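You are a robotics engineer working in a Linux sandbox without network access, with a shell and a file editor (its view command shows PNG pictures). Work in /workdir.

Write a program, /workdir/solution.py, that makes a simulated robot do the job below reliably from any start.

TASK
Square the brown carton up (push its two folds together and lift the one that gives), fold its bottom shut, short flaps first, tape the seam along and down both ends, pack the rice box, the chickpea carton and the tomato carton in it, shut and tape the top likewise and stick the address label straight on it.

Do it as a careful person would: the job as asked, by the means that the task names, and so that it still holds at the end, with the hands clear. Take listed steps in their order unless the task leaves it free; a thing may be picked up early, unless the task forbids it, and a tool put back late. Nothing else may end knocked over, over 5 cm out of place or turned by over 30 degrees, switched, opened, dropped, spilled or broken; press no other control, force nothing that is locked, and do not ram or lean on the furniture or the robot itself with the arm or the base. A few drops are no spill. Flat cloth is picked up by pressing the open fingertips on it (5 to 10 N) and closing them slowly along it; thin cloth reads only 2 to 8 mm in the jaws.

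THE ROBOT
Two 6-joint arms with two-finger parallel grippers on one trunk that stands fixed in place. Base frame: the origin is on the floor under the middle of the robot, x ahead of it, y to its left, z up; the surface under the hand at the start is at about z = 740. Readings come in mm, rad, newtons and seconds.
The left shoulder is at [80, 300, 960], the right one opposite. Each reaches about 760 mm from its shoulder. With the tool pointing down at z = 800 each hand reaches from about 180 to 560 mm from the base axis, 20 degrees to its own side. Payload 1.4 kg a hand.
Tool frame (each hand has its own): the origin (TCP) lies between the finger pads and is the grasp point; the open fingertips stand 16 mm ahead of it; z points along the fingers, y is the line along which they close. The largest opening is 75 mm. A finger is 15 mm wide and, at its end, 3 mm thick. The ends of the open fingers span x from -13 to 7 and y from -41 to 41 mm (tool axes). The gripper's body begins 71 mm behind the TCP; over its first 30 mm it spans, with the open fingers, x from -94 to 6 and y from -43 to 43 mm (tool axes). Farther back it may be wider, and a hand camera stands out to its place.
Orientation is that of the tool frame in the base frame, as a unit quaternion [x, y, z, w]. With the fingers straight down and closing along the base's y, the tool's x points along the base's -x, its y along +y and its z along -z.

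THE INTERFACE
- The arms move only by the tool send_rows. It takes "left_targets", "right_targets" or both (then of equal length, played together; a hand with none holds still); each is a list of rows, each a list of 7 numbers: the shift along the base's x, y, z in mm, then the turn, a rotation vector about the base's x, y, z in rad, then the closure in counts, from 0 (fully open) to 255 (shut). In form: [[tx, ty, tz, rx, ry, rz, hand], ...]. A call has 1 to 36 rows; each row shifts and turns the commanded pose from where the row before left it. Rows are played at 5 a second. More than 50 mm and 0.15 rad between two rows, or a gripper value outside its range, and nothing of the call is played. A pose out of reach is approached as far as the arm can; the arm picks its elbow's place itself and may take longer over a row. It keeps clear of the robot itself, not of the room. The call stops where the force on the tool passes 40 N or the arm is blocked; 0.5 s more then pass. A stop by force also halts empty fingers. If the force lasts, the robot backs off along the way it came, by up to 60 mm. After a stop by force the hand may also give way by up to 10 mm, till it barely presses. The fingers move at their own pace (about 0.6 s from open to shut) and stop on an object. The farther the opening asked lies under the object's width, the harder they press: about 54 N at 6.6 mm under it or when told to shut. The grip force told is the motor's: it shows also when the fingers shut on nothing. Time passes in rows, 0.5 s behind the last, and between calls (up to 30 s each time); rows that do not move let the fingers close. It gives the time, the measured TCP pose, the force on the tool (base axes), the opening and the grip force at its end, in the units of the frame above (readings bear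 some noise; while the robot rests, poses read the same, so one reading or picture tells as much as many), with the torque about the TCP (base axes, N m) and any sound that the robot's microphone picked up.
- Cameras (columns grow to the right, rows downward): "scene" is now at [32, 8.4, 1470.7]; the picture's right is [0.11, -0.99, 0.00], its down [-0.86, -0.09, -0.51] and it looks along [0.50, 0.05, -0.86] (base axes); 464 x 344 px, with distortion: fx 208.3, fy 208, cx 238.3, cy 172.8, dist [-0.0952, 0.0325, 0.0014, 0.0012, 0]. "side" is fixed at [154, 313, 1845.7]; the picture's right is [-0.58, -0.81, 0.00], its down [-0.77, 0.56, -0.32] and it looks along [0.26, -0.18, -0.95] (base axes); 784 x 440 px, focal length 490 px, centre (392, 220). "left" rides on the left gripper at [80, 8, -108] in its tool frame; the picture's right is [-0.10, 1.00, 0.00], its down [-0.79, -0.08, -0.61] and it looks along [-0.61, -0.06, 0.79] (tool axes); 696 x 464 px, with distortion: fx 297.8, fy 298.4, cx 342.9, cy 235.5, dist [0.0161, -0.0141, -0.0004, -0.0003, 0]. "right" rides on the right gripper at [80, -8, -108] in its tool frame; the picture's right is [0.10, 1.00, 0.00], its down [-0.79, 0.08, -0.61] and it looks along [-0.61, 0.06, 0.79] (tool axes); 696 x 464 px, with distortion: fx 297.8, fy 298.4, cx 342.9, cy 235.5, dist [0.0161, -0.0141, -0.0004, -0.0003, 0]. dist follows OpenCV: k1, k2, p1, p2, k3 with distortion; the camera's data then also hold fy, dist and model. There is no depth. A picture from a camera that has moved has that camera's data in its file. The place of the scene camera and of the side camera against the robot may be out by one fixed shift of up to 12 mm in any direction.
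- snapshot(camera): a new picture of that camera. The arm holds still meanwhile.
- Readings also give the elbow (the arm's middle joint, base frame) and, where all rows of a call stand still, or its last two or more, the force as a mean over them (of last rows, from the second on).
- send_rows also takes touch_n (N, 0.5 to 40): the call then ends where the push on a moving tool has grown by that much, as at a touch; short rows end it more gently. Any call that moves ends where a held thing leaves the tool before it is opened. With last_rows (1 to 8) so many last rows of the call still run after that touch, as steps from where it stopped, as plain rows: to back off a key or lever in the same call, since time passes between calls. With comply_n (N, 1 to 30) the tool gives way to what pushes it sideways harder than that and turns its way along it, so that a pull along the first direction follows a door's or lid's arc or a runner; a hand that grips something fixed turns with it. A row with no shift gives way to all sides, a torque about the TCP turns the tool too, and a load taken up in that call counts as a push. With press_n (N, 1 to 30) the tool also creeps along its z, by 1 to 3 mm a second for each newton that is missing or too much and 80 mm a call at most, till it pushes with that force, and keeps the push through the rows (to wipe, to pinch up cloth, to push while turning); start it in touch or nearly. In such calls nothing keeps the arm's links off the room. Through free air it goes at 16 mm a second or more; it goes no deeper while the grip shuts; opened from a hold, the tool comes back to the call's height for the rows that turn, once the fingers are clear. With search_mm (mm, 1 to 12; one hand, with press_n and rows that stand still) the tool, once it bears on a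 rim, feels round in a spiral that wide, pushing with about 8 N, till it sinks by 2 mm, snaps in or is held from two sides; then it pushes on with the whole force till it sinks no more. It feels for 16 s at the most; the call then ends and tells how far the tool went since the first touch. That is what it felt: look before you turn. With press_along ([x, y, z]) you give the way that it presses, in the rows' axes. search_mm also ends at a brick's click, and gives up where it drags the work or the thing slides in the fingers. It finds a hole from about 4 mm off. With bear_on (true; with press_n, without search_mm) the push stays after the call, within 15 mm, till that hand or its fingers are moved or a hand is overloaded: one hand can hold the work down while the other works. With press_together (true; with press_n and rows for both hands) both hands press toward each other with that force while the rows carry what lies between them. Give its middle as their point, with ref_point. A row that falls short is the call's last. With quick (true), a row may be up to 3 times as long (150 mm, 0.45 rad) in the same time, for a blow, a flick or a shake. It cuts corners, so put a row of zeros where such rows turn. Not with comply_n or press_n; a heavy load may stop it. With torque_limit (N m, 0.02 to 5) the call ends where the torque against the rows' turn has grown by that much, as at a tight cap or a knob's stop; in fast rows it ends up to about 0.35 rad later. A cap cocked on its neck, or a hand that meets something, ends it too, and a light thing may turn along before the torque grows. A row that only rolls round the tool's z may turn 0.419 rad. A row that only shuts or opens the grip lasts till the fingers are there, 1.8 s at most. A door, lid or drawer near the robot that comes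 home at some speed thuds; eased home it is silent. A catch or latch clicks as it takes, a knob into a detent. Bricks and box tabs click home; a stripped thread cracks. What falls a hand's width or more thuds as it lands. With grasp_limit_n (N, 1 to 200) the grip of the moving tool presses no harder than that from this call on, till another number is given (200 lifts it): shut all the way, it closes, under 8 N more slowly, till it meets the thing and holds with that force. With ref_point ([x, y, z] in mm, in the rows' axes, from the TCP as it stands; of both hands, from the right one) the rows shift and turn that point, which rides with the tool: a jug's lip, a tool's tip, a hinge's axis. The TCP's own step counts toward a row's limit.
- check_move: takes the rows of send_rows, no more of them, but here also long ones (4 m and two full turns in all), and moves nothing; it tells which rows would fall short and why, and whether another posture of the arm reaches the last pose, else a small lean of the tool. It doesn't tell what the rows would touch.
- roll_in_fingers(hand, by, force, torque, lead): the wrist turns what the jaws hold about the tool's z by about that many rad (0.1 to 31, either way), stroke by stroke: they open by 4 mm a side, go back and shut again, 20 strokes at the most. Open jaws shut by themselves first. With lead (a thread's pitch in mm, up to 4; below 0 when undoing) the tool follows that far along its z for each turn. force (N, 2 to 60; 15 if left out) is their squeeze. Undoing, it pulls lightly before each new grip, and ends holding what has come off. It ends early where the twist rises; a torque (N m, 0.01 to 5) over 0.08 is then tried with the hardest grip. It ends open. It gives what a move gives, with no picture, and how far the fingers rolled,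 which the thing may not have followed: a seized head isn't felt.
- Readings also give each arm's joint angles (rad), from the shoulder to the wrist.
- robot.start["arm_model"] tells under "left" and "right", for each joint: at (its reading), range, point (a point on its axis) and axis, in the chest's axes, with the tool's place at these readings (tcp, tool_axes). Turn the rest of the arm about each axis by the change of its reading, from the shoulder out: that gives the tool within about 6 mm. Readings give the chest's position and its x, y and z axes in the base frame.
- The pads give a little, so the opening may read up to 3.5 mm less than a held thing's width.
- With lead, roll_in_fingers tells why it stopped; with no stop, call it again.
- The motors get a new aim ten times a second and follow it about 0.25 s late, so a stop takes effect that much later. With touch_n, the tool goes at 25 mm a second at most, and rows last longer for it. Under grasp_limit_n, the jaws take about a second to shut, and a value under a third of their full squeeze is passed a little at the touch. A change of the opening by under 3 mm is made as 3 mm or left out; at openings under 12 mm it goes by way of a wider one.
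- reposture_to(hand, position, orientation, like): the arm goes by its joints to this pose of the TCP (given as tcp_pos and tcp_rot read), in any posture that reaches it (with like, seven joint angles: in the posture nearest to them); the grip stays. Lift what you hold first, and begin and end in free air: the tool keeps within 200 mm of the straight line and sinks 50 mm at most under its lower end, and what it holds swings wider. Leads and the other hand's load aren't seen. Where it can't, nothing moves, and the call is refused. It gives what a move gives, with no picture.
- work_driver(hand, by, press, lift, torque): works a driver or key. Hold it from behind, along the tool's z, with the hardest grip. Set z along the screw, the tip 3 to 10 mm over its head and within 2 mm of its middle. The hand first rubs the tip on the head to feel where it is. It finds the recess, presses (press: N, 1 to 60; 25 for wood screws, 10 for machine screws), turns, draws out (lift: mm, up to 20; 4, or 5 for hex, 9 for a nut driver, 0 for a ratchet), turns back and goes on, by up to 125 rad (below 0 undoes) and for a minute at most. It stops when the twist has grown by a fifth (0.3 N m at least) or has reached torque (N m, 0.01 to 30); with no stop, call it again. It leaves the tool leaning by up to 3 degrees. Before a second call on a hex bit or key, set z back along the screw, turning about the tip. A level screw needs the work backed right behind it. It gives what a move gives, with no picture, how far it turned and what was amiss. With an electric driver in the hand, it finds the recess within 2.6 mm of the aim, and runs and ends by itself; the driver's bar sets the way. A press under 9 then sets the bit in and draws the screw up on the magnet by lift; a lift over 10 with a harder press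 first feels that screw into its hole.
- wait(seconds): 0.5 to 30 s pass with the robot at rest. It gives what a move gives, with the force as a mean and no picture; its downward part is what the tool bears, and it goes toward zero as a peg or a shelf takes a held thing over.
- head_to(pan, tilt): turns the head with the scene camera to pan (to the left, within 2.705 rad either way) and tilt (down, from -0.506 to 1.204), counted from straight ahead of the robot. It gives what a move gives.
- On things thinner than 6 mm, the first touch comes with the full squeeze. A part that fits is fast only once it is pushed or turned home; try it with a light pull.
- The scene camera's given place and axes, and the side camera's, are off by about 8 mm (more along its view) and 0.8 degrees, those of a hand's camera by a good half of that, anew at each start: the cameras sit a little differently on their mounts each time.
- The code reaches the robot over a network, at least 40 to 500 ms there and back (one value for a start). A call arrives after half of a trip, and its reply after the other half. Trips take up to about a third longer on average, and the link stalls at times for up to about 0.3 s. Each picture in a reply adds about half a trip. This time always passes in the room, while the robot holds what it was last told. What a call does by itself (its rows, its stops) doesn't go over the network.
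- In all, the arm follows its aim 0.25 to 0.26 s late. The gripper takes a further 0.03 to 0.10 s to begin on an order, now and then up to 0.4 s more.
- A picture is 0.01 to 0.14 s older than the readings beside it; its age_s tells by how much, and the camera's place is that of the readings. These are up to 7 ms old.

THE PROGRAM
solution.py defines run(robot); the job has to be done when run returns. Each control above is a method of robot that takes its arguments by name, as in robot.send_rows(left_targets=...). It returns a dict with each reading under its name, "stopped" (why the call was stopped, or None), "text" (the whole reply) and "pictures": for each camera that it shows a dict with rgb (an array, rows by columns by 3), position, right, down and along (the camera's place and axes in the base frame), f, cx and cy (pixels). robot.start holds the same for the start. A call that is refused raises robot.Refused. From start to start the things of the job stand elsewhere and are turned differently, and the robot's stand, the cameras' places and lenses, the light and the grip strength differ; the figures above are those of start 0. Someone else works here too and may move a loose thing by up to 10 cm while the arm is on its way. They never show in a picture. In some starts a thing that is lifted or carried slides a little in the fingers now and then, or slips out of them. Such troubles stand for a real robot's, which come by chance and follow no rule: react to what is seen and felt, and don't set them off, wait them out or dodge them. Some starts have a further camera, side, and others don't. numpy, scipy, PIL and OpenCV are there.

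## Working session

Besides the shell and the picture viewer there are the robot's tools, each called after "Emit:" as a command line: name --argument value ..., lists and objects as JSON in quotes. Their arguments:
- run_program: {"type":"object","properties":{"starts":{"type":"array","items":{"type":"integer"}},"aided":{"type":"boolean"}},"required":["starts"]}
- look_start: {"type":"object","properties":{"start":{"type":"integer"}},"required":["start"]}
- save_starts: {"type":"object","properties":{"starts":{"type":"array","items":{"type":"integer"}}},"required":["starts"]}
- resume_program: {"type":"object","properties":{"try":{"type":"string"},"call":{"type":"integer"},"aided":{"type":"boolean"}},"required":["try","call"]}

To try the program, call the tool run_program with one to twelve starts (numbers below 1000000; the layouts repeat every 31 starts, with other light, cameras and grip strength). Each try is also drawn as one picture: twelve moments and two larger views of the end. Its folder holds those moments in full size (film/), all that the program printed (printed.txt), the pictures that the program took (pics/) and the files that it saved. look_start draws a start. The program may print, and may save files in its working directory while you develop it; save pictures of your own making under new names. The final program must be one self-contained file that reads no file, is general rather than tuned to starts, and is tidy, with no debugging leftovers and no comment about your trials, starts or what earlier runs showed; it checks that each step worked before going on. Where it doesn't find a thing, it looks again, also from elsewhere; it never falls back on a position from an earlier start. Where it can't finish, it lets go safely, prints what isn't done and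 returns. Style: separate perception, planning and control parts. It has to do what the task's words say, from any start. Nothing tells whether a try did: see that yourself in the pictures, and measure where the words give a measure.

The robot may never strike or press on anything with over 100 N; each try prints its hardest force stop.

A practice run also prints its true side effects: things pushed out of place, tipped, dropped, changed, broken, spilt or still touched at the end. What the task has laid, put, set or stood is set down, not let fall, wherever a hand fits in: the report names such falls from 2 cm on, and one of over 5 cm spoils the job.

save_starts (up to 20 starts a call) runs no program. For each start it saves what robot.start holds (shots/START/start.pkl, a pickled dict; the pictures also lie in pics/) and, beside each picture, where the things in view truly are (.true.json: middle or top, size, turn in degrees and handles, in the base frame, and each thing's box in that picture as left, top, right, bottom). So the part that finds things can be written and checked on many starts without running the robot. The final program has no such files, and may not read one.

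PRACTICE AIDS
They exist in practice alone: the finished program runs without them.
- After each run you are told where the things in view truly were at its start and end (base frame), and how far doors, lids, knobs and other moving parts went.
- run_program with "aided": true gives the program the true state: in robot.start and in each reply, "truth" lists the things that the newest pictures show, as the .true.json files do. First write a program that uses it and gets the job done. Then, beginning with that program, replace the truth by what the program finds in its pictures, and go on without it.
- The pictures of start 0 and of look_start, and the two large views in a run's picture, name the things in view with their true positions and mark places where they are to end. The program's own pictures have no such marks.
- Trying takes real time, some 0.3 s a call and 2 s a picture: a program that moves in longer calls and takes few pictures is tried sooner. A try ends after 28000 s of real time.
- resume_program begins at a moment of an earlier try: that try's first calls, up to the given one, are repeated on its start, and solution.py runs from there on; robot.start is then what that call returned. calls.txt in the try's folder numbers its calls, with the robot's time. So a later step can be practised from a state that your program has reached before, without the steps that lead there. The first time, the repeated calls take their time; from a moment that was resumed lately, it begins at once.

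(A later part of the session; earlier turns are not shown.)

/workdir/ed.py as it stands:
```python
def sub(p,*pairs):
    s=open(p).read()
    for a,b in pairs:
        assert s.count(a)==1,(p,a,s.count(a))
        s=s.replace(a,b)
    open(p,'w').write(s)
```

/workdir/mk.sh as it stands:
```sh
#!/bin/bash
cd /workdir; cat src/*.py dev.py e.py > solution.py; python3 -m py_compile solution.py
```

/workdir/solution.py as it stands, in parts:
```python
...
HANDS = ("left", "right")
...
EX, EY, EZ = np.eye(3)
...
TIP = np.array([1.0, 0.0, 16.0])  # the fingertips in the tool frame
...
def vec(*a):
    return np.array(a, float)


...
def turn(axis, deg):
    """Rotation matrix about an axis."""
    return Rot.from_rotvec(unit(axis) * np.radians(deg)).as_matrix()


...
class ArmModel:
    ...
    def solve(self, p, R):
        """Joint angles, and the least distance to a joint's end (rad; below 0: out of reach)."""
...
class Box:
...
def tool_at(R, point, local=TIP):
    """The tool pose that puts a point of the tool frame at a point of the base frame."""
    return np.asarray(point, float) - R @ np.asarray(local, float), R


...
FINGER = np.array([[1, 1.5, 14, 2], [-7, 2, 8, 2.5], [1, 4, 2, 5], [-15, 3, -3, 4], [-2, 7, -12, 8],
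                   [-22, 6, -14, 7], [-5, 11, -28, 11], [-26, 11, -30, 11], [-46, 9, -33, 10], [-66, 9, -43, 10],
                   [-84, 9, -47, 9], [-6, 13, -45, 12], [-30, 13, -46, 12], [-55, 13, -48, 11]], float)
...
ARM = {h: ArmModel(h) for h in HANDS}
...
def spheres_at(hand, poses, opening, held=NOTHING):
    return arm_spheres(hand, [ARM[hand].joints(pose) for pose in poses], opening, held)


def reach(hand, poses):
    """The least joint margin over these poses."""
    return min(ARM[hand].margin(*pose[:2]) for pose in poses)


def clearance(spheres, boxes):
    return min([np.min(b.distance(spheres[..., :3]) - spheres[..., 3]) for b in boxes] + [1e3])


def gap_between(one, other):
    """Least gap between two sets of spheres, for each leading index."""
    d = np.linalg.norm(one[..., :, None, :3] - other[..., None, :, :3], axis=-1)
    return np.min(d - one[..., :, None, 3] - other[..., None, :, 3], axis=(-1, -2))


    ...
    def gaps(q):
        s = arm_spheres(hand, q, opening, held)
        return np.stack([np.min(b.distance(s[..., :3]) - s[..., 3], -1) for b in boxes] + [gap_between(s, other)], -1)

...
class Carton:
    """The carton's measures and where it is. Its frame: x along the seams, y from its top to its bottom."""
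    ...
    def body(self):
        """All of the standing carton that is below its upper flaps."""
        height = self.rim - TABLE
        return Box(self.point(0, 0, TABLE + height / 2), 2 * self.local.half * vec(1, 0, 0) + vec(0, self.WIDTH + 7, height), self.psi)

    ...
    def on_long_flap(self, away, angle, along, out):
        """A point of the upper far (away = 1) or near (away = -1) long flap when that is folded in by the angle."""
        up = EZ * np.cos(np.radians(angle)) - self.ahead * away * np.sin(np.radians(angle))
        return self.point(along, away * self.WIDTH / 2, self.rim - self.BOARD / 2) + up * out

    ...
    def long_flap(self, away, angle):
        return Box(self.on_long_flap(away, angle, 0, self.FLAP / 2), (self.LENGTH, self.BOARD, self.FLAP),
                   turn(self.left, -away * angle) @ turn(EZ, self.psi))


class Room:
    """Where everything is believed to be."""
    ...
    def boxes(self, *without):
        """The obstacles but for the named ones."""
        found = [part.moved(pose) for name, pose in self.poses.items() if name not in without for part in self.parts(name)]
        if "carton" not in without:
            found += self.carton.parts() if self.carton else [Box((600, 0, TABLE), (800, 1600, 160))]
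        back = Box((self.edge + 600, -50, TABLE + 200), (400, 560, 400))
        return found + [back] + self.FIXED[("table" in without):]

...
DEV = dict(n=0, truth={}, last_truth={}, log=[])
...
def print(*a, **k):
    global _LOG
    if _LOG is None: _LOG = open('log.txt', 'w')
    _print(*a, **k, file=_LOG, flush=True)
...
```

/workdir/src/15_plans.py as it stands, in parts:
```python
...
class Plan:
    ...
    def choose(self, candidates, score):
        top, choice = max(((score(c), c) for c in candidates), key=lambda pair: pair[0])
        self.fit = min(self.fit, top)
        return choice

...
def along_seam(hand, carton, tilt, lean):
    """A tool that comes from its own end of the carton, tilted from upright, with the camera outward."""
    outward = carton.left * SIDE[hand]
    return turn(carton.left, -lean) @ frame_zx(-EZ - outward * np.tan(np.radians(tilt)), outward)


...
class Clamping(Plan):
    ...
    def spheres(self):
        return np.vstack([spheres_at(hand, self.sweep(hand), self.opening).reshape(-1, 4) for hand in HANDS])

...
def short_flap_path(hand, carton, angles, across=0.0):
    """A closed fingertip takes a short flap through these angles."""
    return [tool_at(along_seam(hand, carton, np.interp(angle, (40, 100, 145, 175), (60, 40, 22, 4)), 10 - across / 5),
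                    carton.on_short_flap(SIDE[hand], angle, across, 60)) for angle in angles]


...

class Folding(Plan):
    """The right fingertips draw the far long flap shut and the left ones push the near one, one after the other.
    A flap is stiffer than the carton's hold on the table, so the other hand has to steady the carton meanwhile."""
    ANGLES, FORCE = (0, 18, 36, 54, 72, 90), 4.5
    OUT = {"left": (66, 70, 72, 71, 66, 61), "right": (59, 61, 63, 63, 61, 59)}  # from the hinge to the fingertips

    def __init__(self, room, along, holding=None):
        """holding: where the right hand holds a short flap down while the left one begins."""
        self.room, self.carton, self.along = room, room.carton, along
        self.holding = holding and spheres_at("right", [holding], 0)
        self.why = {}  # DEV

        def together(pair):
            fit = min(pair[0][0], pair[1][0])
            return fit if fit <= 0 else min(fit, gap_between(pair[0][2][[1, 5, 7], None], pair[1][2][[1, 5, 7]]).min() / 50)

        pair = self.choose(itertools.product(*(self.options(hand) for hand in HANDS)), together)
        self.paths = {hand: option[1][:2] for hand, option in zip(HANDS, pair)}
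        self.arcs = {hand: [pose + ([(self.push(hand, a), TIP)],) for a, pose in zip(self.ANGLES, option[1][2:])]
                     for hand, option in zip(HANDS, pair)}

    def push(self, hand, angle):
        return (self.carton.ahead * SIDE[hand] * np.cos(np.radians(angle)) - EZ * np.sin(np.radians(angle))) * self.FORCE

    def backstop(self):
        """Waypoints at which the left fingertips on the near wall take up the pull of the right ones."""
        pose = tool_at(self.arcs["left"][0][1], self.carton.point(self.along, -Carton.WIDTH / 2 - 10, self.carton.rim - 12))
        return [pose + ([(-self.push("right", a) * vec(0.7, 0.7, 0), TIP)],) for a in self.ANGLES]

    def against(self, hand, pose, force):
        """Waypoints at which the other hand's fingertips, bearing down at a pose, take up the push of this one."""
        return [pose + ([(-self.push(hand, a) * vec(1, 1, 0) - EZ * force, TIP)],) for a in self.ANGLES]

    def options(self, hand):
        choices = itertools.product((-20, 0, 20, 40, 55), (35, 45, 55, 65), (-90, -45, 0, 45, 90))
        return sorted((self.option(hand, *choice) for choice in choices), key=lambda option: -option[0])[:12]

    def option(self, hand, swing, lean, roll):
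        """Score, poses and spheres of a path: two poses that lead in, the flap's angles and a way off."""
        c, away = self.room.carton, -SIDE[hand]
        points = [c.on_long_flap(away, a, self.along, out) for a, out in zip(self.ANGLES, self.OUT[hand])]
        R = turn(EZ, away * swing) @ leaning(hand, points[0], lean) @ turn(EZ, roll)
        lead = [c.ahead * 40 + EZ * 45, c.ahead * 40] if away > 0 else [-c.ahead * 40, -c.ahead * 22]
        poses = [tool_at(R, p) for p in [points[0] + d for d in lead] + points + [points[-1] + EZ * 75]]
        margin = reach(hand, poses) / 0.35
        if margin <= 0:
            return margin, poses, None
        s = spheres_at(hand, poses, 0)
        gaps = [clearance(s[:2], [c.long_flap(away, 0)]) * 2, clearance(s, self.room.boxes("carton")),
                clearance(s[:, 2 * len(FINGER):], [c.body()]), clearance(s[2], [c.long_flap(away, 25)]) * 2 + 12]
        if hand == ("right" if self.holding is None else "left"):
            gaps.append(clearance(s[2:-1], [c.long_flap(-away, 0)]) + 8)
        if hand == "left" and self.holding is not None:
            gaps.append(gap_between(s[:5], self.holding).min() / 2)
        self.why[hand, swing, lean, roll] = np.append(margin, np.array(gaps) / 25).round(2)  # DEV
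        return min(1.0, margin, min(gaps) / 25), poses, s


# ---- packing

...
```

```bash
cd /workdir && cat dev.py; cat src/00_base.py; cat dry.py | head -80
```

```text
# ---- development hooks
import pickle, os, sys
np.set_printoptions(precision=1, suppress=True, linewidth=200)
DEV = dict(n=0, truth={}, last_truth={}, log=[])
_LOG = None
_print = print
def print(*a, **k):
    global _LOG
    if _LOG is None: _LOG = open('log.txt', 'w')
    _print(*a, **k, file=_LOG, flush=True)
def _trace(s, part):
    DEV['n'] += 1
    o = s.read
    extra = [l for l in o['text'].split('\n') if not l.startswith(('stops so far', 'clock', 'left_', 'right_', 'chest', 'head pan')) and 'joints allow' not in l]
    out = '%3d t%5.1f' % (DEV['n'], o['clock'])
    for h in part:
        p, R = s.pose(h)
        out += ' | %s %s e%s r%s F%s o%.1f' % (h[0], np.round(s.aim[h][0]).astype(int), p - s.aim[h][0], np.round(np.degrees(rotvec(R @ s.aim[h][1].T))).astype(int), np.round(s.force(h)).astype(int), s.opening(h))
    print(out.replace('  ', ' ').replace('[ ', '['), _short(' ; '.join(extra))[:300])
    DEV['log'].append((DEV['n'], {k: v for k, v in o.items() if k not in ('pictures', 'text')}, dict(s.aim), dict(s.closure)))
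    if not DRY: pickle.dump(DEV['log'], open('reads.pkl', 'wb'))
def _seen(s, camera, reply):
    DEV['n'] += 1
    for t in reply.get('truth', []) or []:
        DEV['truth'][t['name']] = t
    DEV['last_truth'] = {t['name']: t for t in reply.get('truth', []) or []}
    pic = reply['pictures'][camera]
    if DRY: return
    cv2.imwrite('p%03d_%s.jpg' % (DEV['n'], camera), pic['rgb'][:, :, ::-1] if camera in ('scene', 'side') else pic['rgb'][::-1, ::-1, ::-1], [1, 92])
    pickle.dump(dict(pic=pic, truth=DEV['last_truth'], tag=DEV.pop('tag', {}), room=room_state(s.room), held=dict(s.held), read={k: v for k, v in s.read.items() if k not in ('pictures', 'text', 'arm_model')}), open('p%03d_%s.pkl' % (DEV['n'], camera), 'wb'))
    print('%3d picture %s' % (DEV['n'], camera))
Hands.trace = _trace
Hands.seen = _seen
def _short(t):
    import re
    t = re.sub(r'stopped in row (\d+) \((\w)\w+ hand\): the force on the tool changed by as much.*?tool got', r'TOUCH\1\2', t)
    t = t.replace(' (the readings are from after the stop); the commanded pose is now the measured one', '').replace('the force on the tool passed its limit at', 'FORCE')
    return t.replace(' hand out of reach, approached as far as the arm can', ' OUT').replace(' (1 is at the shoulder)', '')
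DRY = 'dry' in os.getcwd()
if DRY: Strip.correct = Job.borne = lambda *a: None; Hands.heard = lambda s: 'rip'; Squaring.span = lambda *a: 0
LOCAL = {'': ('centre', (0, 0, -86.75)), ' back wall': ('centre', (0, 0, 86.75)), ' left wall': ('centre', (121.75, 0, 0)), ' right wall': ('centre', (-121.75, 0, 0))}
for _e, _k in ((' top flap', -1), (' bottom flap', 1)):
    LOCAL.update({' front' + _e: ('pivot', (0, 50.5 * _k, -86.75)), ' back' + _e: ('pivot', (0, 50.5 * _k, 86.75)), ' left' + _e: ('pivot', (121.75, 47 * _k, 0)), ' right' + _e: ('pivot', (-121.75, 47 * _k, 0))})
def true_carton(T, c):
    """the carton c moved to where the truth has it; and the worst misfit"""
    pairs = []
    for n, (key, loc) in LOCAL.items():
        t = T.get('brown carton' + n)
        if t is None: continue
        loc = np.array(loc, float)
        if c.flat:
            k = (loc[2] + 86.75) / 173.5; loc = vec(np.clip(loc[0], -120, 120) - 170 * k, loc[1], 0)
        pairs.append((loc, np.array(t[key])))
        if 'front' in n or 'back' in n:
            if 'flap' in n: a = np.array(t['axis']); a = a * np.sign(a @ c.left); pairs += [(loc + EX * k, np.array(t[key]) + a * k) for k in (-120, 120)]
    if len(pairs) < 2: return None, 0
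    A = np.array([turn(EX, c.tip) @ a for a, b in pairs]); B = np.array([b for a, b in pairs])
    a, b = A - A.mean(0), B - B.mean(0)
    psi = np.degrees(np.arctan2(np.sum(a[:, 0] * b[:, 1] - a[:, 1] * b[:, 0]), np.sum(a[:, :2] * b[:, :2])))
    R = turn(EZ, psi); new = c.but(xy=B.mean(0) - R @ A.mean(0), psi=psi)
    return new, np.abs(new.centre + A @ R.T - B).max()
def angles(T):
    return ' '.join('%s=%d' % (''.join(w[0] for w in n.split()[2:]), t['now']) for n, t in sorted(T.items()) if 'now' in t)
EDGES = np.array([(545,368,235),(552,356,228),(528,469,284),(583,406,332),(570,358,288),(659,227,276),(680,339,320),(583,266,280),(649,341,324),(689,317,300),(538,325,228),(592,394,268),(608,245,296),(734,218,378),(542,345,276),(584,454,284),(577,229,228),(618,220,270),(504,272,288),(570,258,272),(658,221,268),(635,267,268),(674,339,336),(639,257,304),(606,314,270),(520,308,240),(564,332,232),(571,268,276),(669,275,328),(620,358,328),(629,171,284)])
TNAME = {GUN: 'red tape gun', FEEDER: 'address label'}
def _count(s): DEV['n'] += 1
def _told(s, name, x, *a):
    t = DEV['last_truth'].get(TNAME.get(name, name)); err = ''
    if t: err = 'ERR %s %d' % (vec(x[0], x[1], x[3]) - t['centre'], wrap(x[2] - t['yaw'], 180 if name in ITEMS else 360))
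    print('   saw', name[:4], np.round(x[:3]).astype(int), [round(float(v), 2) for v in a if np.isscalar(v)], err)
def _told_carton(s, c, x, score, mean, found):
    DEV['fits'] = DEV.get('fits', []) + [(c, x, score, mean, found)]
def _report(s, kind, result):
    T = DEV['last_truth']; fits = DEV.pop('fits', []); c = max(fits, key=lambda f: f[2])[0]
    new, miss = true_carton(T, c) if T else (None, 0)
    print('   %s=%s tip %d' % (kind, result, c.tip), c.centre[:2], '%.1f' % c.psi, 'skew %d' % c.skew if c.skew else '', c.long if max(c.long) else '', ' '.join('(%d %.2f %.2f)' % f[2:] for f in fits),
          'ERR %s %.1f miss %d' % ((c.centre - new.centre)[:2], c.psi - new.psi, miss) if new else '', angles(T))
    return result
_find_carton, _carton_moved = Eyes.find_carton, Eyes.carton_moved
Eyes.find_carton = lambda s, *a: _report(s, 'C', _find_carton(s, *a))
Eyes.carton_moved = lambda s: _report(s, 'moved', _carton_moved(s))
def _told_roller(s, carton, place, contrast):
    T = DEV['last_truth']; tr = true_roller(s.hands, carton, T) if T else None; new = true_carton(T, carton)[0] if T else None
    print('     ROLLER seen', carton.offsets(place), round(float(contrast), 2), 'true', tr, 'carton off', new and carton.offsets(new.centre)[:2], new and round(new.psi - carton.psi, 1))
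def _peek(s):
    s.scene(); T = DEV['last_truth']
    if T:
        new, miss = true_carton(T, s.room.carton)
        print('   peek', new and s.room.carton.offsets(new.centre)[:2], new and round(new.psi - s.room.carton.psi, 1), 'tilt', T.get('brown carton', {}).get('tilt'), angles(T))
Eyes.count, Eyes.told, Eyes.told_carton, Eyes.told_roller, Eyes.peek = _count, _told, _told_carton, _told_roller, _peek
class DryEyes:
    def __init__(s, H, room): s.H, s.room, s.mounts, s.labelled = H, room, {}, False
    def check_hand(s, hand): pass
    def survey(s):
        T = {t['name']: t for t in s.H.robot.start['truth']}; room = s.room
        for n in list(ITEMS) + [GUN, FEEDER]: t = T[TNAME.get(n, n)]; room.poses[n] = np.array(t['centre']), turn(EZ, t['yaw'])
        room.carton = true_carton(T, Carton((0, 0), 90, flat=True))[0]
        room.edge = float(min(EDGES, key=lambda e: np.linalg.norm(room.poses[FEEDER][0][:2] - e[:2]))[2])
        print('   edge', room.edge)
    def find(s, n): pass
    def close_up(s, hand, n):
        s.H.robot.width = 0 if n == FEEDER else 2 * s.room.parts(n)[0].half[1] - 1
        return s.room.poses[n]
    def share(s, hand, colour, solid): return 0.2
    def find_carton(s, *states):
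        if states: s.room.carton = states[0]
        return 0
    def carton_moved(s): return False
    def find_roller(s, *a): return None
    def taped_share(s): return 1.0
    def find_label(s):
        was, s.labelled = s.labelled, True
        return 1 if was else None
    def peek(s): pass
def true_roller(H, c, T):
    g = compose(H.pose('right'), inverse(TAPING_GRASP)); t = T.get('red tape gun')
    if not t or 'handles' not in t: return None
    d = unit(np.array(t['handles'][0]) - t['centre']); d0 = unit(g[1] @ vec(-93.2, -17.6, 0)); Rt = Rot.from_rotvec(np.cross(d0, d)).as_matrix() @ g[1]
    return (true_carton(T, c)[0] or c).offsets(np.array(t['centre']) + Rt @ ROLLER)
def roller(strip, plan):
    if not DRY: print('     roller', plan.roller(strip.hands.pose('right')), 'off', plan.offset)
if DRY: Eyes = DryEyes
def room_state(room):
    return dict(vars(room), carton=room.carton and {k: getattr(room.carton, k) for k in ('centre', 'psi', 'tip', 'flat', 'shut', 'short', 'long', 'skew')})
def load_room(room, st):
    vars(room).update(st); c = st['carton'] and dict(st['carton'])
    room.carton = c and Carton(c.pop('centre'), **c)
    return room
def mark(J, k, label=''):
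    st = dict(k=k, hands={k: v for k, v in vars(J.hands).items() if k not in ('robot', 'room', 'read')}, room=room_state(J.room), holding=J.holding, gun_home=J.gun_home, packing=J.packing,
              workplace=J.workplace and (J.workplace.flat.centre, J.workplace.keep_clear, J.workplace.flat.psi), truth=DEV['truth'], eyes={k: v for k, v in vars(J.eyes).items() if k not in ('H', 'hands', 'room')})
    pickle.dump(st, open('state%03d.pkl' % DEV['n'], 'wb')); print('=== MARK', DEV['n'], 'step', k, label, 't', round(J.hands.read['clock']))
def resume(robot, run, call):
    import glob
    J = Job(robot); d = glob.glob('/workdir/runs/%s*' % run)[0]; st = pickle.load(open(d + '/state%03d.pkl' % call, 'rb'))
    vars(J.hands).update(st['hands']); load_room(J.room, st['room']); J.holding, J.gun_home, DEV['truth'] = st['holding'], st['gun_home'], st['truth']; vars(J.eyes).update(st['eyes']); J.packing = st['packing']
    if st['workplace']: J.workplace = Workplace.__new__(Workplace); J.workplace.flat = Carton(st['workplace'][0], st['workplace'][2], flat=True); J.workplace.keep_clear = st['workplace'][1]; f = J.workplace.flat; m = f.centre + f.left * Squaring.OUTSIDE; J.workplace.standing = f.but(flat=False, tip=90, xy=(min(m[0], max(435, J.room.edge + 92)), m[1]))
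    DEV['log'] = [x for x in pickle.load(open(d + '/reads.pkl', 'rb')) if x[0] <= call]; DEV['n'] = call
    return J, st['k']
def steps(J, first=0, last=99, tries=3):
    for k, (name, step) in list(enumerate(J.steps() + [('gun back', J.return_gun)]))[first:last + 1]:
        mark(J, k, name); J.persist(step, tries)
    mark(J, k + 1, 'end')
def run(robot):
    import traceback
    try: exp(robot)
    except BaseException: print('!!! ' + traceback.format_exc()[-700:])
import contextlib
import copy
import itertools

import cv2
import numpy as np
from scipy.sparse.csgraph import dijkstra
from scipy.spatial.transform import Rotation as Rot

HANDS = ("left", "right")
SIDE = {"left": 1.0, "right": -1.0}
EX, EY, EZ = np.eye(3)
TABLE = 740.0
TIP = np.array([1.0, 0.0, 16.0])  # the fingertips in the tool frame


class Failure(Exception):
    """A step that could not be finished."""


class Dropped(Failure):
    """What a hand held has left it."""


def vec(*a):
    return np.array(a, float)


def unit(v):
    v = np.asarray(v, float)
    return v / np.linalg.norm(v)


def turn(axis, deg):
    """Rotation matrix about an axis."""
    return Rot.from_rotvec(unit(axis) * np.radians(deg)).as_matrix()


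def frame(z, y):
    """Tool orientation with the fingers along z, closing as nearly as can be along y."""
    z = unit(z)
    y = unit(np.asarray(y, float) - z * np.dot(y, z))
    return np.column_stack([np.cross(y, z), y, z])


def frame_zx(z, x):
    """Tool orientation with the fingers along z and the camera's side towards x."""
    return frame(z, np.cross(z, x))


def rotvec(R):
    return Rot.from_matrix(R).as_rotvec()


def pose_of(x):
    """A pose from a shift in mm and a rotation vector in degrees."""
    return np.asarray(x[:3], float), Rot.from_rotvec(np.radians(x[3:6])).as_matrix()


def wrap(deg, period=360.0):
    return (deg + period / 2) % period - period / 2


class ArmModel:
    """Closed-form kinematics of one arm, elbow up."""
    RANGE = np.array([[-2.583, 2.583], [-1.536, 2.059], [0.035, 3.054],
                      [-1.536, 1.536], [0.035, 3.107], [-2.059, 2.059]])
    UPPER, FORE, BEND = 264.0, float(np.hypot(245.0, 60.0)), float(np.arctan2(60.0, 245.0))
    SPRING = np.array([330.0, 330.0, 330.0, 13.5, 13.3, 9.5])  # N m per rad

    def __init__(self, hand):
        self.base = vec(60.0, 300.0 * SIDE[hand], 960.0)

    def solve(self, p, R):
        """Joint angles, and the least distance to a joint's end (rad; below 0: out of reach)."""
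        x, z = R[:, 0], R[:, 2]
        wrist = p - 166.3 * z - 44.0 * x
        d = wrist - self.base
        q1 = np.arctan2(d[1], d[0])
        r, t = vec(np.cos(q1), np.sin(q1), 0), vec(-np.sin(q1), np.cos(q1), 0)
        pitch = np.arctan2(z @ r, z[2]) % (2 * np.pi)
        a = np.sin(pitch) * r + np.cos(pitch) * EZ
        q5 = np.pi / 2 + np.arcsin(np.clip(z @ t, -1, 1))
        x0 = np.cos(pitch) * r - np.sin(pitch) * EZ
        q6 = np.arctan2(-x0 @ R[:, 1], x0 @ x)
        j4 = wrist - 74.0 * a
        shoulder = self.base + 20.0 * r
        e = j4 - shoulder
        dist = np.linalg.norm(e)
        c = (dist ** 2 - self.UPPER ** 2 - self.FORE ** 2) / (2 * self.UPPER * self.FORE)
        bend = np.arccos(np.clip(c, -1, 1))
        q2 = np.arctan2(e @ r, e[2]) - np.arctan2(self.FORE * np.sin(bend), self.UPPER + self.FORE * np.cos(bend))
        q3 = bend + self.BEND
        q = vec(q1, q2, q3, pitch - q2 - q3, q5, q6)
        margin = min(np.min(q - self.RANGE[:, 0]), np.min(self.RANGE[:, 1] - q),
                     (self.UPPER + self.FORE - 3 - dist) / 100.0)
        return q, margin

    def margin(self, p, R):
        return self.solve(p, R)[1]

    def links(self, q):
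        """Tool position and orientation, elbow, fourth joint and wrist at joint angles (any leading shape)."""
        q = np.moveaxis(np.asarray(q, float), -1, 0)[..., None]
        r, t = np.cos(q[0]) * EX + np.sin(q[0]) * EY, np.cos(q[0]) * EY - np.sin(q[0]) * EX
        along = lambda angle: np.sin(angle) * r + np.cos(angle) * EZ
        elbow = self.base + 20 * r + self.UPPER * along(q[1])
        j4 = elbow + self.FORE * along(q[1] + q[2] - self.BEND)
        a, b = along(q[1] + q[2] + q[3]), along(q[1] + q[2] + q[3] + np.pi / 2)
        wrist = j4 + 74 * a
        z, c = np.sin(q[4]) * a - np.cos(q[4]) * t, np.cos(q[4]) * a + np.sin(q[4]) * t
        x, y = np.cos(q[5]) * b + np.sin(q[5]) * c, np.cos(q[5]) * c - np.sin(q[5]) * b
        return wrist + 166.3 * z + 44 * x, np.stack([x, y, z], -1), elbow, j4, wrist

    def place(self, q):
        """The tool pose at these joint angles."""
        return self.links(q)[:2]

    def joints(self, pose):
        return np.clip(self.solve(*pose[:2])[0], self.RANGE[:, 0], self.RANGE[:, 1])

    def pushing(self, p, R, loads):
        """The pose to command so that the soft arm, at (p, R), exerts forces at points of the tool frame."""
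        if not loads:
            return p, R
        q = self.solve(p, R)[0]
        ps, Rs = self.place(q + np.vstack([np.zeros(6), np.eye(6) * 1e-5]))
        torque = np.zeros(6)
        for force, local in loads:
            points = ps + Rs @ np.asarray(local, float)
            torque += (points[1:] - points[0]) @ force / 1e-2
        p1, R1 = self.place(q + torque / self.SPRING)
        return p + p1 - ps[0], R1 @ Rs[0].T @ R
# kinematic dry run of solution.py
import sys,os,pickle,json,glob,numpy as np
src=open('/workdir/solution.py').read()
D='/tmp/dry'+sys.argv[1]; os.makedirs(D,exist_ok=True); os.chdir(D)
G={'__name__':'sol'}; exec(compile(src,'solution.py','exec'),G)
Rot=G['Rot']; Box=G['Box']; turn=G['turn']; EZ=G['EZ']; vec=G['vec']
def truth(i):
    T={}
    for f in glob.glob(f'/workdir/shots/{i}/pics/*.true.json'):
        for t in json.load(open(f))['things']: T[t['name']]=t
    return T
class Fake:
    class Refused(Exception): pass
    def __init__(s,i,state=None):
        s.start=pickle.load(open(f'/workdir/shots/{i}/start.pkl','rb')); s.T=truth(i); s.start['truth']=list(s.T.values())
        if 'red tape gun' not in s.T or 'brown carton' not in s.T:
            o=truth(20 if i!=29 else i)
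            if 'red tape gun' not in s.T: s.T['red tape gun']=dict(o['red tape gun'],centre=[520,-260,769.]); s.start['truth']=list(s.T.values())
        if state: s.start.update(state)
        for o in os.environ.get('OBS','').split():
            n,v=o.split(':'); v=[float(x) for x in v.split(',')]
            for k,t in s.T.items():
                if n in k: t['centre'][:2]=v[:2]; t['yaw']=v[2]
        s.o={k:v for k,v in s.start.items() if k not in('pictures',)}; s.n=0; s.floor={}
        s.M={h:G['ArmModel'](h) for h in G['HANDS']}; T=s.T
        s.obs={n[:4]:Box(T[n]['centre'],T[n]['size'],T[n]['yaw']) for n in('rice box','chickpea carton','tomato carton')}
        l=T['address label']; Rl=turn(EZ,l['yaw']); s.obs['feeder']=Box(np.array(l['centre'])+Rl[:,1]*26-EZ*38,[120,118,75],l['yaw'])
        if 'red tape gun' in T:
            g=T['red tape gun']; Rg=turn(EZ,g['yaw']); gc=np.array(g['centre'])
            s.obs['roll']=Box(gc+Rg@vec(36,7.5,0),[100,100,58],Rg); s.obs['handle']=Box(gc+Rg@vec(-89,-17,0),[128,24,36],Rg)
        s.obs['table']=Box([800,0,640],[1100,2000,200],0); s.obs['beam']=Box([0,0,835],[260,900,80],0)
    def pose(s,h): return np.array(s.o[h+'_tcp_pos']),Rot.from_quat(s.o[h+'_tcp_rot']).as_matrix()
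    def send_rows(s,left_targets=None,right_targets=None,**k):
        s.n+=1; rows={h:r for h,r in(('left',left_targets),('right',right_targets)) if r}; worst={}; s.o['stopped']=None; s.o['text']=''
        for i in range(len(next(iter(rows.values())))):
            sp={}
            for h in G['HANDS']:
                p,R=s.pose(h)
                if h in rows:
                    r=rows[h][i]; assert np.linalg.norm(r[:3])<=50 and np.linalg.norm(r[3:6])<=0.15 or k.get('quick')
                    r=np.array(r); ref=s.pose('right')[0]+k['ref_point'] if 'ref_point' in k and i==0 and h=='left' else locals().get('ref')
                    if 'ref_point' in k: p=ref+Rot.from_rotvec(r[3:6]).as_matrix()@(p-ref); ref=ref+(r[:3] if h=='right' else 0)
                    p=p+r[:3]; R=Rot.from_rotvec(r[3:6]).as_matrix()@R
                    want=75*(1-r[6]/255)
                    if 'grasp_limit_n' in k: s.floor[h]=s.width if i==0 else s.floor[h]
                    elif want>0: s.floor[h]=0
                    s.o[h+'_opening']=max(want,s.floor.get(h,0))
                sp[h]=G['spheres_at'](h,[(p,R)],s.o[h+'_opening'])[0]
                if h in rows:
                    low=np.min(sp[h][:,2]-sp[h][:,3])-740
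                    if 'touch_n' in k and low<0 and r[2]<0: p=p-EZ*low; s.o['stopped']='touch'; sp[h]=G['spheres_at'](h,[(p,R)],s.o[h+'_opening'])[0]
                    s.o[h+'_tcp_pos']=list(p); s.o[h+'_tcp_rot']=list(Rot.from_matrix(R).as_quat())
                    q,m=s.M[h].solve(p,R)
                    if m<0.03 and m<worst.get(h+' REACH',(9,))[0]: worst[h+' REACH']=(round(m,2),i,np.round(q,2).tolist(),np.round(p).tolist())
                    for n,b in list(s.obs.items())[3:4]+list(s.obs.items())[-2:]:
                        c=G['clearance'](sp[h],[b])
                        if c<(-1 if n=='table' else 5) and c<worst.get(h+' '+n,(99,))[0]: worst[h+' '+n]=(round(c),i)
            g=G['gap_between'](sp['left'],sp['right'])
            if g<15 and g<worst.get('hands',(99,))[0]: worst['hands']=(round(g),i)
            if s.o['stopped']: break
        s.o['clock']+=0.2*i+0.7
        if worst: print(s.n,str(worst).replace('np.float64',''))
        return dict(s.o)
    def snapshot(s,camera):
        s.n+=1; return dict(truth=list(s.T.values()),pictures={camera:s.start['pictures'][camera]},text='',stopped=None)
    def __getattr__(s,n):
        def f(**k): s.n+=1; return dict(s.o)
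        return f
state=None
if len(sys.argv)>3:
    state=[x for x in pickle.load(open(glob.glob('/workdir/runs/%s*'%sys.argv[2])[0]+'/reads.pkl','rb')) if x[0]<=int(sys.argv[3])][-1][1]
r=Fake(int(sys.argv[1]),state); G['run'](r); print('calls',r.n,'t',r.o['clock']); os.system(os.environ.get('F',"grep -v -e '^ *[0-9]* t' -e picture -e 'bbf' -e '^ *$' -e '^        ' -e span -e level log.txt"))
```

```bash
cd /workdir && sed -n 60,138p src/10_shapes.py; cat t49.py | head -30; cat ov.sh lg.sh; ls runs | tail -8
```

```text
PALM = np.array([[x, y, -65, 13] for x in (-7, -32, -56, -81) for y in (-30, 0, 30)]
                + [[-44, 0, z, 29] for z in (-95, -120, -145, -166)] + [[-80, 0, -88, 17]]
                + [[x, 0, -116, 9] for x in (0, 20, 40, 60)] + [[85, 0, -113, 19]], float)
NOTHING = np.zeros((0, 4))
ARM = {h: ArmModel(h) for h in HANDS}


def arm_spheres(hand, q, opening, held=NOTHING):
    """Spheres that fill a hand, what it holds, its wrist and forearm, at joint angles (any leading shape)."""
    p, R, elbow, j4, wrist = ARM[hand].links(q)
    outer = FINGER + vec(0, opening / 2, 0, 0)
    local = np.vstack([outer, outer * vec(1, -1, 1, 1), PALM, held])
    across = np.cross(EZ, wrist - ARM[hand].base)
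    back = np.cross((wrist - j4) / 74, across / np.linalg.norm(across, axis=-1, keepdims=True))
    links = [wrist + 45 * back, wrist + 68 * back, (wrist + j4) / 2 + 35 * back] + \
            [j4 + (elbow - j4) * k for k in np.linspace(0, 1, 6)]
    centres = np.concatenate([p[..., None, :] + local[:, :3] @ np.swapaxes(R, -1, -2), np.stack(links, -2)], -2)
    radii = np.concatenate([local[:, 3], [33, 33, 30, 42, 42, 42, 42, 45, 48]])
    return np.concatenate([centres, np.broadcast_to(radii[:, None], centres.shape[:-1] + (1,))], -1)


def spheres_at(hand, poses, opening, held=NOTHING):
    return arm_spheres(hand, [ARM[hand].joints(pose) for pose in poses], opening, held)


def reach(hand, poses):
    """The least joint margin over these poses."""
    return min(ARM[hand].margin(*pose[:2]) for pose in poses)


def clearance(spheres, boxes):
    return min([np.min(b.distance(spheres[..., :3]) - spheres[..., 3]) for b in boxes] + [1e3])


def gap_between(one, other):
    """Least gap between two sets of spheres, for each leading index."""
    d = np.linalg.norm(one[..., :, None, :3] - other[..., None, :, :3], axis=-1)
    return np.min(d - one[..., :, None, 3] - other[..., None, :, 3], axis=(-1, -2))


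def route(hand, start, end, opening, held, boxes, other, room=40.0):
    """Joint angles from start to end that keep clear of the boxes and of the other arm's spheres."""
    def gaps(q):
        s = arm_spheres(hand, q, opening, held)
        return np.stack([np.min(b.distance(s[..., :3]) - s[..., 3], -1) for b in boxes] + [gap_between(s, other)], -1)

    def line(a, b):
        return np.linspace(a, b, int(np.abs(b - a).max() / 0.07) + 2)

    limits, ends = ARM[hand].RANGE, np.array([start, end])
    at_ends = gaps(ends) - 2

    def free(q):
        away = np.abs(q[:, None] - ends).max(-1)[..., None] * 60
        return np.all(gaps(q) >= np.minimum(room, np.min(at_ends + away, 1)), -1)

    if free(line(start, end)).all():
        return line(start, end)[1:]
    rng = np.random.default_rng(0)
    around = start + (end - start) * rng.choice([0, 0.5, 1], (420, 1))
    nodes = around + rng.normal(size=(420, 6)) * vec(0.6, 0.6, 0.6, 1, 0.7, 0.7) * rng.uniform(0.1, 1, (420, 1))
    nodes = np.clip(nodes, limits[:, 0] + 0.12, limits[:, 1] - 0.12)
    nodes = np.vstack([ends, nodes[free(nodes)]])
    cost = np.linalg.norm((nodes[:, None] - nodes) * vec(1, 1, 1, 0.6, 0.5, 0.3), axis=-1) ** 1.2 + 0.15
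    passed = set()
    for _ in range(600):
        before, path = dijkstra(cost, indices=1, return_predecessors=True)[1], [0]
        if before[0] < 0:
            break
        while path[-1] != 1:
            path.append(before[path[-1]])
        for edge in zip(path, path[1:]):
            if edge not in passed and not free(line(nodes[edge[0]], nodes[edge[1]])).all():
                cost[edge] = cost[edge[::-1]] = 0
                break
            passed.add(edge)
        else:
            return np.vstack([line(nodes[i], nodes[j])[1:] for i, j in zip(path, path[1:])])
    return route(hand, start, end, opening, held, boxes, other, room - 15) if room > 20 else None
import sys,pickle,glob,os
os.makedirs('/tmp/dry_t',exist_ok=True); os.chdir('/tmp/dry_t')
exec(open('/workdir/solution.py').read())
import builtins; print=builtins.print
st=pickle.load(open(sorted(glob.glob('/tmp/dry13/state*.pkl'))[1],'rb')); room=load_room(Room(),st['room'])
print(room.carton.centre,room.carton.psi,room.edge)
for n,p in room.poses.items(): print(n,p[0],heading(p[1][:,0]))
w=Workplace(room,(472,0),90)
k=w.keep_clear

im=np.full((700,1400,3),255,np.uint8)
px=lambda p:(int(700-p[1]),int(850-p[0]))
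def poly(b,col): cv2.polylines(im,[np.array([px(c) for c in b.corners()[[0,2,6,4]]])],True,col,2)
for s in k[k[:,2]-k[:,3]<740+60+25]: cv2.circle(im,px(s),int(s[3]),(255,200,200),1)
for n,p in room.poses.items():
    for part in room.parts(n): poly(part.moved(p),(0,0,255))
for b in room.carton.parts(): poly(b,(0,0,0))
try: g=parking(room,GUN,k).place; print('gun fits')
except Failure: g=parking(room.imagined(room.carton,TOMATO),GUN,k,True).place
for part in GUN_PARTS: poly(part.moved(g),(0,160,0))
cv2.line(im,px((room.edge,700)),px((room.edge,-700)),(0,0,0)); cv2.circle(im,px((60+150,-300)),4,(0,0,0))
cv2.imwrite('/workdir/v/a.png',im)
#!/bin/bash
# overview of a run's log: ov.sh 056_start95 [from-step [to-step]]
d=$(ls -d /workdir/runs/$1* | head -1)
awk -v a=${2:-0} -v b=${3:-99} '/^=== MARK/{k=$5} k>=a&&k<=b' $d/log.txt | grep -v -E "picture|^ *[0-9]+ t *[0-9]|roller|^  File|^    [a-z~^]*[ ~^]*$" | sed -E 's/ +/ /g; s/=== MARK/\n#/; s/(bbf|fbf|lbf|rbf|btf|ftf|ltf|rtf)=-?[0-2]\b ?//g; s/bw=[0-9]+ ?//; s/ carton tip/C/; s/ tilt 0//; s/ plan / /' | tr '\n' '|' | sed 's/||#/\n#/g' | cut -c1-${4:-700}; echo
#!/bin/bash
d=$(ls -d /workdir/runs/${1:-}* | tail -1); grep -v "picture" $d/log.txt | cut -c1-${2:-230}
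063_start129
063_start133
063_start144
063_start148
064_start133
065_start133
066_start133
067_start133
```

```bash
cd /workdir && cp -r src src_v4 && cat > e1.py <<'EOF'
import re
from ed import sub
s=open('src/15_plans.py').read()
a=s.index('class Folding(Plan):'); b=s.index('# ---- packing')
s=s[:a]+'''class Folding(Plan):
    """The left fingertips push the near long flap shut (away = -1), or the right ones draw the far one (away = 1).
    A flap is stiffer than the carton's hold on the table, so the other fingertips stand behind the opposite wall."""
    ANGLES, FORCE = (0, 18, 36, 54, 72, 90), 4.5
    OUT = {"left": (64, 68, 69, 68, 64, 60), "right": (57, 59, 60, 60, 59, 58)}  # from the hinge to the fingertips
    PLACES = [((x, 0), 90) for x in (435, 415, 455, 470)]

    def __init__(self, room, away, along=-65.0, holding=None):
        """holding: where the right hand steadies the carton instead, holding a short flap down."""
        self.room, self.carton, self.away, self.along = room, room.carton, away, along
        self.hand, self.other = HANDS[::-away]
        self.opposite = self.carton.long_flap(-away, self.carton.long[away < 0])
        self.why = {}  # DEV
        stops = [(1.0, [holding], spheres_at("right", [holding], 0))] if holding else self.best(self.backstop, self.other)

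        def together(pair):
            (fit, _, spheres), (stop_fit, _, stop_spheres) = pair
            if min(fit, stop_fit) <= 0:
                return min(fit, stop_fit)
            gap = gap_between(spheres[:5 if holding else None], stop_spheres[-1]).min()
            return min(fit, stop_fit, gap / 50) + (fit + stop_fit) / 100

        (_, poses, _), (_, stop, _) = self.choose(itertools.product(self.best(self.path, self.hand), stops), together)
        self.paths = {self.hand: poses[:2], self.other: stop}
        self.arc = [pose + ([(self.push(a), TIP)],) for a, pose in zip(self.ANGLES, poses[2:])]

    def push(self, angle):
        return (-self.carton.ahead * self.away * np.cos(np.radians(angle)) - EZ * np.sin(np.radians(angle))) * self.FORCE

    def against(self, pose, force):
        """Waypoints at which the other fingertips, bearing down at a pose, take up the push."""
        return [pose + ([(-self.push(a) * vec(1, 1, 0) - EZ * force, TIP)],) for a in self.ANGLES]

    def best(self, option, hand):
        """The best of a hand's options, each a score, poses and their spheres."""
        found = []
        for tilt, lean, roll in itertools.product((10, 25, 40, 55), (-15, 0, 15, 30, 45), (-90, -45, 0, 45, 90)):
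            R = along_seam(hand, self.carton, tilt, 0)
            found.append(option(turn(np.cross(R[:, 2], self.carton.ahead), lean) @ R @ turn(EZ, roll)))
            self.why[hand, tilt, lean, roll] = round(found[-1][0], 2)  # DEV
        return sorted(found, key=lambda option: -option[0])[:12]

    def scored(self, hand, poses, gaps, outward):
        """Fingers that point against the face they touch hold best."""
        margin = reach(hand, poses) / 0.35
        if margin <= 0:
            return margin, poses, None
        s = spheres_at(hand, poses, 0)
        gap = min(clearance(s, self.room.boxes("carton")), clearance(s[:, 2 * len(FINGER):], [self.carton.body()]), *gaps(s))
        return min(margin, gap / 25, 0.8 - poses[0][1][:, 2] @ outward * 0.6), poses, s

    def path(self, R):
        """Two poses that lead in, the flap's angles and a way off."""
        c, away = self.carton, self.away
        points = [c.on_long_flap(away, a, self.along, out) for a, out in zip(self.ANGLES, self.OUT[self.hand])]
        lead = [c.ahead * 40 + EZ * 45, c.ahead * 30] if away > 0 else [-c.ahead * 40, -c.ahead * 22]
        poses = [tool_at(R, p) for p in [points[0] + d for d in lead] + points + [points[-1] + EZ * 75]]
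        return self.scored(self.hand, poses, lambda s: (
            clearance(s[:2], [c.long_flap(away, 0)]) * 2, clearance(s[2:-1], [self.opposite]) + 8), c.ahead * away)

    def backstop(self, R):
        c, outward = self.carton, self.carton.ahead * -self.away
        point = c.point(self.along - 10 * (self.other == "right"), 0, c.rim - 14) + outward * (c.WIDTH / 2 + c.BOARD)
        poses = [tool_at(R, point + outward * gap) for gap in (30, 2)]
        return self.scored(self.other, poses, lambda s: (
            clearance(s[:, 2 * len(FINGER):], [self.opposite]), clearance(s[:, :2 * len(FINGER)], [self.opposite]) * 2 + 20), outward)


'''+s[b:]
s=s.replace("np.interp(angle, (40, 100, 145, 175), (60, 40, 22, 4))","np.interp(angle, (40, 100, 145, 175, 188), (60, 40, 22, 4, -6))")
open('src/15_plans.py','w').write(s)
EOF
python3 e1.py; ./mk.sh; cat > t60.py <<'EOF'
import sys,pickle,glob,os,time
os.makedirs('/tmp/dry_t',exist_ok=True); os.chdir('/tmp/dry_t')
exec(open('/workdir/solution.py').read())
import builtins; print=builtins.print
room=Room(); room.edge=250
for x in (400,415,435,455,470):
  for along in (-45,-65,-85):
    out=[]
    for away,long in ((-1,(0,0)),(1,(50,0))):
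        room.carton=Carton((x,0),90,tip=90,short=92,long=long)
        t=time.time(); p=Folding(room,away,along)
        top={h:max(((v,k[1:]) for k,v in p.why.items() if k[0]==h)) for h in HANDS}
        out.append('%.2f %s'%(p.fit,str(top).replace('np.float64','')))
    print(x,along,*out)
print(time.time()-t)
EOF
python3 t60.py
```

```text
400 -45 -0.04 {'left': ((1.22), (40, 45, -45)), 'right': ((-0.04), (25, 0, 0))} 0.30 {'left': ((1.22), (55, 45, 45)), 'right': ((0.29), (55, 15, 90))}
400 -65 -0.19 {'left': ((1.22), (40, 45, -45)), 'right': ((-0.19), (55, 45, -90))} 0.61 {'left': ((1.22), (55, 45, 45)), 'right': ((0.59), (55, 15, 90))}
400 -85 0.24 {'left': ((1.22), (40, 45, -45)), 'right': ((0.22), (55, 30, 90))} 0.66 {'left': ((1.22), (55, 45, 45)), 'right': ((0.64), (55, 15, 90))}
415 -45 -0.11 {'left': ((1.22), (40, 45, -45)), 'right': ((-0.11), (10, 15, 90))} 0.30 {'left': ((1.22), (55, 45, 45)), 'right': ((0.29), (55, 15, 90))}
415 -65 -0.21 {'left': ((1.22), (40, 45, -45)), 'right': ((-0.21), (55, 45, -90))} 0.61 {'left': ((1.22), (55, 45, 45)), 'right': ((0.59), (55, 15, 90))}
415 -85 0.24 {'left': ((1.22), (40, 45, -45)), 'right': ((0.22), (55, 30, 90))} 0.66 {'left': ((1.22), (55, 45, 45)), 'right': ((0.64), (55, 15, 90))}
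435 -45 -0.07 {'left': ((1.22), (40, 45, -45)), 'right': ((-0.07), (10, 15, 0))} 0.30 {'left': ((1.22), (55, 45, 45)), 'right': ((0.29), (55, 15, 90))}
435 -65 -0.05 {'left': ((1.22), (40, 45, -45)), 'right': ((-0.05), (40, 0, 0))} 0.39 {'left': ((1.22), (55, 45, 45)), 'right': ((0.37), (55, 15, 90))}
435 -85 0.24 {'left': ((1.22), (40, 45, -45)), 'right': ((0.22), (55, 30, 90))} 0.38 {'left': ((1.22), (55, 45, 45)), 'right': ((0.37), (55, 15, 90))}
455 -45 -0.21 {'left': ((1.22), (40, 45, -45)), 'right': ((-0.21), (55, 45, -90))} -0.16 {'left': ((1.22), (55, 45, 45)), 'right': ((-0.16), (55, 15, 90))}
455 -65 -0.16 {'left': ((1.22), (40, 45, -45)), 'right': ((-0.16), (25, 15, 90))} -0.14 {'left': ((1.22), (55, 45, 45)), 'right': ((-0.14), (55, 15, 90))}
455 -85 0.24 {'left': ((1.22), (40, 45, -45)), 'right': ((0.22), (55, 30, 90))} 0.12 {'left': ((1.22), (55, 45, 45)), 'right': ((0.11), (55, 30, 90))}
470 -45 -0.05 {'left': ((1.22), (40, 45, -45)), 'right': ((-0.05), (25, 15, 0))} -0.05 {'left': ((1.22), (55, 45, 45)), 'right': ((-0.05), (10, 30, -45))}
470 -65 -0.00 {'left': ((1.22), (40, 45, -45)), 'right': ((-0.0), (40, 0, -45))} -0.02 {'left': ((1.22), (55, 45, 45)), 'right': ((-0.02), (25, 30, 0))}
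470 -85 0.24 {'left': ((1.22), (40, 45, -45)), 'right': ((0.22), (55, 30, 90))} 0.12 {'left': ((1.22), (55, 45, 45)), 'right': ((0.11), (55, 30, 90))}
0.16656064987182617
```

```bash
cd /workdir && cat > t61.py <<'EOF'
import sys,pickle,glob,os,time
os.makedirs('/tmp/dry_t',exist_ok=True); os.chdir('/tmp/dry_t')
exec(open('/workdir/solution.py').read())
import builtins; print=builtins.print
np.set_printoptions(precision=2)
room=Room(); room.edge=250
for xy,psi in (((415,0),90),((435,0),90),((470,0),90),((435,-60),90),((435,0),75),((435,0),105)):
    c=Carton(xy,psi,tip=90,short=92)
    print(xy,psi)
    for name,pt in (('stop',c.point(-95,90,c.rim-14)),('flap0',c.point(-85,88,c.rim+57)),('flap90',c.point(-85,27,c.rim))):
      o=''
      for lean in (-15,0,10,20,30):
        best=[]
        for tilt in range(0,90,10):
            R=along_seam('right',c,tilt,0); R=turn(np.cross(R[:,2],c.ahead),lean)@R
            q,m=ARM['right'].solve(*tool_at(R,pt)); 
            m=max(ARM['right'].margin(*tool_at(R@turn(EZ,r),pt)) for r in (-90,0,90))
            best.append((m,tilt))
        m,t=max(best); o+='  l%d: %.2f t%d'%(lean,m,t)
      print('  ',name,o)
EOF
python3 t61.py
```

```text
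(415, 0) 90
   stop   l-15: -0.29 t40  l0: 0.56 t50  l10: 0.80 t40  l20: 1.06 t40  l30: 1.19 t30
   flap0   l-15: -0.40 t50  l0: 0.45 t60  l10: 0.71 t50  l20: 0.90 t50  l30: 1.12 t40
   flap90   l-15: 0.12 t60  l0: 0.70 t50  l10: 0.89 t40  l20: 1.11 t40  l30: 1.10 t30
(435, 0) 90
   stop   l-15: -0.30 t50  l0: 0.51 t60  l10: 0.76 t50  l20: 1.05 t40  l30: 1.18 t40
   flap0   l-15: -0.48 t60  l0: 0.34 t70  l10: 0.60 t60  l20: 0.89 t50  l30: 1.10 t40
   flap90   l-15: 0.02 t60  l0: 0.66 t50  l10: 0.86 t40  l20: 1.09 t40  l30: 1.18 t30
(470, 0) 90
   stop   l-15: -0.58 t70  l0: 0.32 t70  l10: 0.58 t60  l20: 0.86 t50  l30: 1.16 t40
   flap0   l-15: -0.62 t70  l0: 0.16 t80  l10: 0.47 t60  l20: 0.72 t60  l30: 1.02 t50
   flap90   l-15: -0.30 t40  l0: 0.56 t50  l10: 0.78 t40  l20: 1.07 t40  l30: 1.16 t30
(435, -60) 90
   stop   l-15: -0.38 t40  l0: 0.34 t60  l10: 0.71 t50  l20: 0.95 t40  l30: 1.12 t30
   flap0   l-15: -0.55 t50  l0: 0.11 t70  l10: 0.53 t60  l20: 0.80 t50  l30: 1.06 t40
   flap90   l-15: -0.12 t40  l0: 0.49 t50  l10: 0.77 t40  l20: 1.00 t40  l30: 1.13 t30
(435, 0) 75
   stop   l-15: 0.47 t60  l0: 0.78 t50  l10: 1.02 t40  l20: 1.19 t40  l30: 1.18 t30
   flap0   l-15: 0.31 t70  l0: 0.70 t50  l10: 0.93 t50  l20: 1.10 t50  l30: 1.21 t40
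   flap90   l-15: 0.58 t50  l0: 0.85 t40  l10: 1.07 t40  l20: 1.07 t30  l30: 1.06 t20
(435, 0) 105
   stop   l-15: -0.62 t60  l0: -0.29 t50  l10: 0.29 t70  l20: 0.70 t50  l30: 0.95 t40
   flap0   l-15: -0.72 t50  l0: -0.50 t60  l10: 0.15 t80  l20: 0.56 t60  l30: 0.84 t50
   flap90   l-15: -0.45 t30  l0: 0.13 t50  l10: 0.60 t50  l20: 0.86 t40  l30: 1.04 t30
```

```bash
cd /workdir && sed -i 's/itertools.product((10, 25, 40, 55), (-15, 0, 15, 30, 45), (-90, -45, 0, 45, 90))/itertools.product((25, 40, 55, 70), (-10, 0, 10, 25, 45), range(-120, 121, 30))/' src/15_plans.py && python3 - <<'EOF'
from ed import sub
sub('/workdir/src/15_plans.py',("        return min(margin, gap / 25, 0.8","        self.terms = np.round([margin, clearance(s, self.room.boxes('carton')), clearance(s[:, 2 * len(FINGER):], [self.carton.body()]), *gaps(s)], 1)  # DEV\n        return min(margin, gap / 25, 0.8"),
("= round(found[-1][0], 2)  # DEV","= round(found[-1][0], 2), vars(self).pop('terms', None)  # DEV"))
EOF
./mk.sh; cat > t60.py <<'EOF'
import sys,pickle,glob,os,time
os.makedirs('/tmp/dry_t',exist_ok=True); os.chdir('/tmp/dry_t')
exec(open('/workdir/solution.py').read())
import builtins; print=builtins.print
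room=Room(); room.edge=250
for x,psi in ((435,90),(470,90),(435,80),(470,80)):
  for along in (-65,-85):
    out=[]
    for away,long in ((-1,(0,0)),(1,(50,0))):
        room.carton=Carton((x,0),psi,tip=90,short=92,long=long)
        t=time.time(); p=Folding(room,away,along)
        k,v=max(((k,v) for k,v in p.why.items() if k[0]=='right'),key=lambda kv:kv[1][0])
        out.append('%.2f %s %s |'%(p.fit,k[1:],v[1]))
    print(x,psi,along,*out)
print(time.time()-t)
EOF
python3 t60.py; sed -n 52,60p src/10_shapes.py
```

```text
435 90 -65 0.20 (70, 25, 90) [ 1.7 37.1 12.2  4.6  7.7] | 0.26 (40, 25, 60) [ 0.5 33.3 28.5  6.2 13.1] |
435 90 -85 0.56 (70, 25, 60) [ 1.7 39.8 31.8 18.2 14.8] | 0.42 (55, 25, 90) [ 1.6 30.6 32.2 10.  21.5] |
470 90 -65 0.10 (70, 25, 90) [ 1.7  2.1 12.2  4.6  7.7] | -0.07 (55, 25, 60) [ 0.6 -1.7 19.9 -0.7  5.9] |
470 90 -85 0.33 (55, 45, 120) [ 1.9 41.8 17.8 10.  15.4] | -0.02 (70, 10, 30) None |
435 80 -65 0.53 (70, 0, 120) [ 1.1 12.8 18.9 21.2 17.3] | 0.72 (55, 10, 60) [ 0.9 32.6 23.1 21.  23.8] |
435 80 -85 0.57 (70, 10, 120) [ 1.3 48.6 37.  34.4 13.8] | 0.82 (70, 0, 30) [ 1.1 28.  31.4 21.8 36.5] |
470 80 -65 0.42 (70, 10, 120) [ 1.4 10.1 17.6 15.4 11.3] | 0.27 (70, 0, 0) [ 0.7 19.9 23.6  6.5 14.3] |
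470 80 -85 0.56 (70, 25, 60) [ 2.1 39.9 31.8 18.2 14.8] | 0.56 (70, 0, 0) [ 0.7 20.5 35.3 13.6 29.2] |
0.48450779914855957
def heading(direction):
    return np.degrees(np.arctan2(direction[1], direction[0]))


# Spheres (x, y, z, radius) in the tool frame; a finger's y counts outward from its pad.
FINGER = np.array([[1, 1.5, 14, 2], [-7, 2, 8, 2.5], [1, 4, 2, 5], [-15, 3, -3, 4], [-2, 7, -12, 8],
                   [-22, 6, -14, 7], [-5, 11, -28, 11], [-26, 11, -30, 11], [-46, 9, -33, 10], [-66, 9, -43, 10],
                   [-84, 9, -47, 9], [-6, 13, -45, 12], [-30, 13, -46, 12], [-55, 13, -48, 11]], float)
PALM = np.array([[x, y, -65, 13] for x in (-7, -32, -56, -81) for y in (-30, 0, 30)]
```

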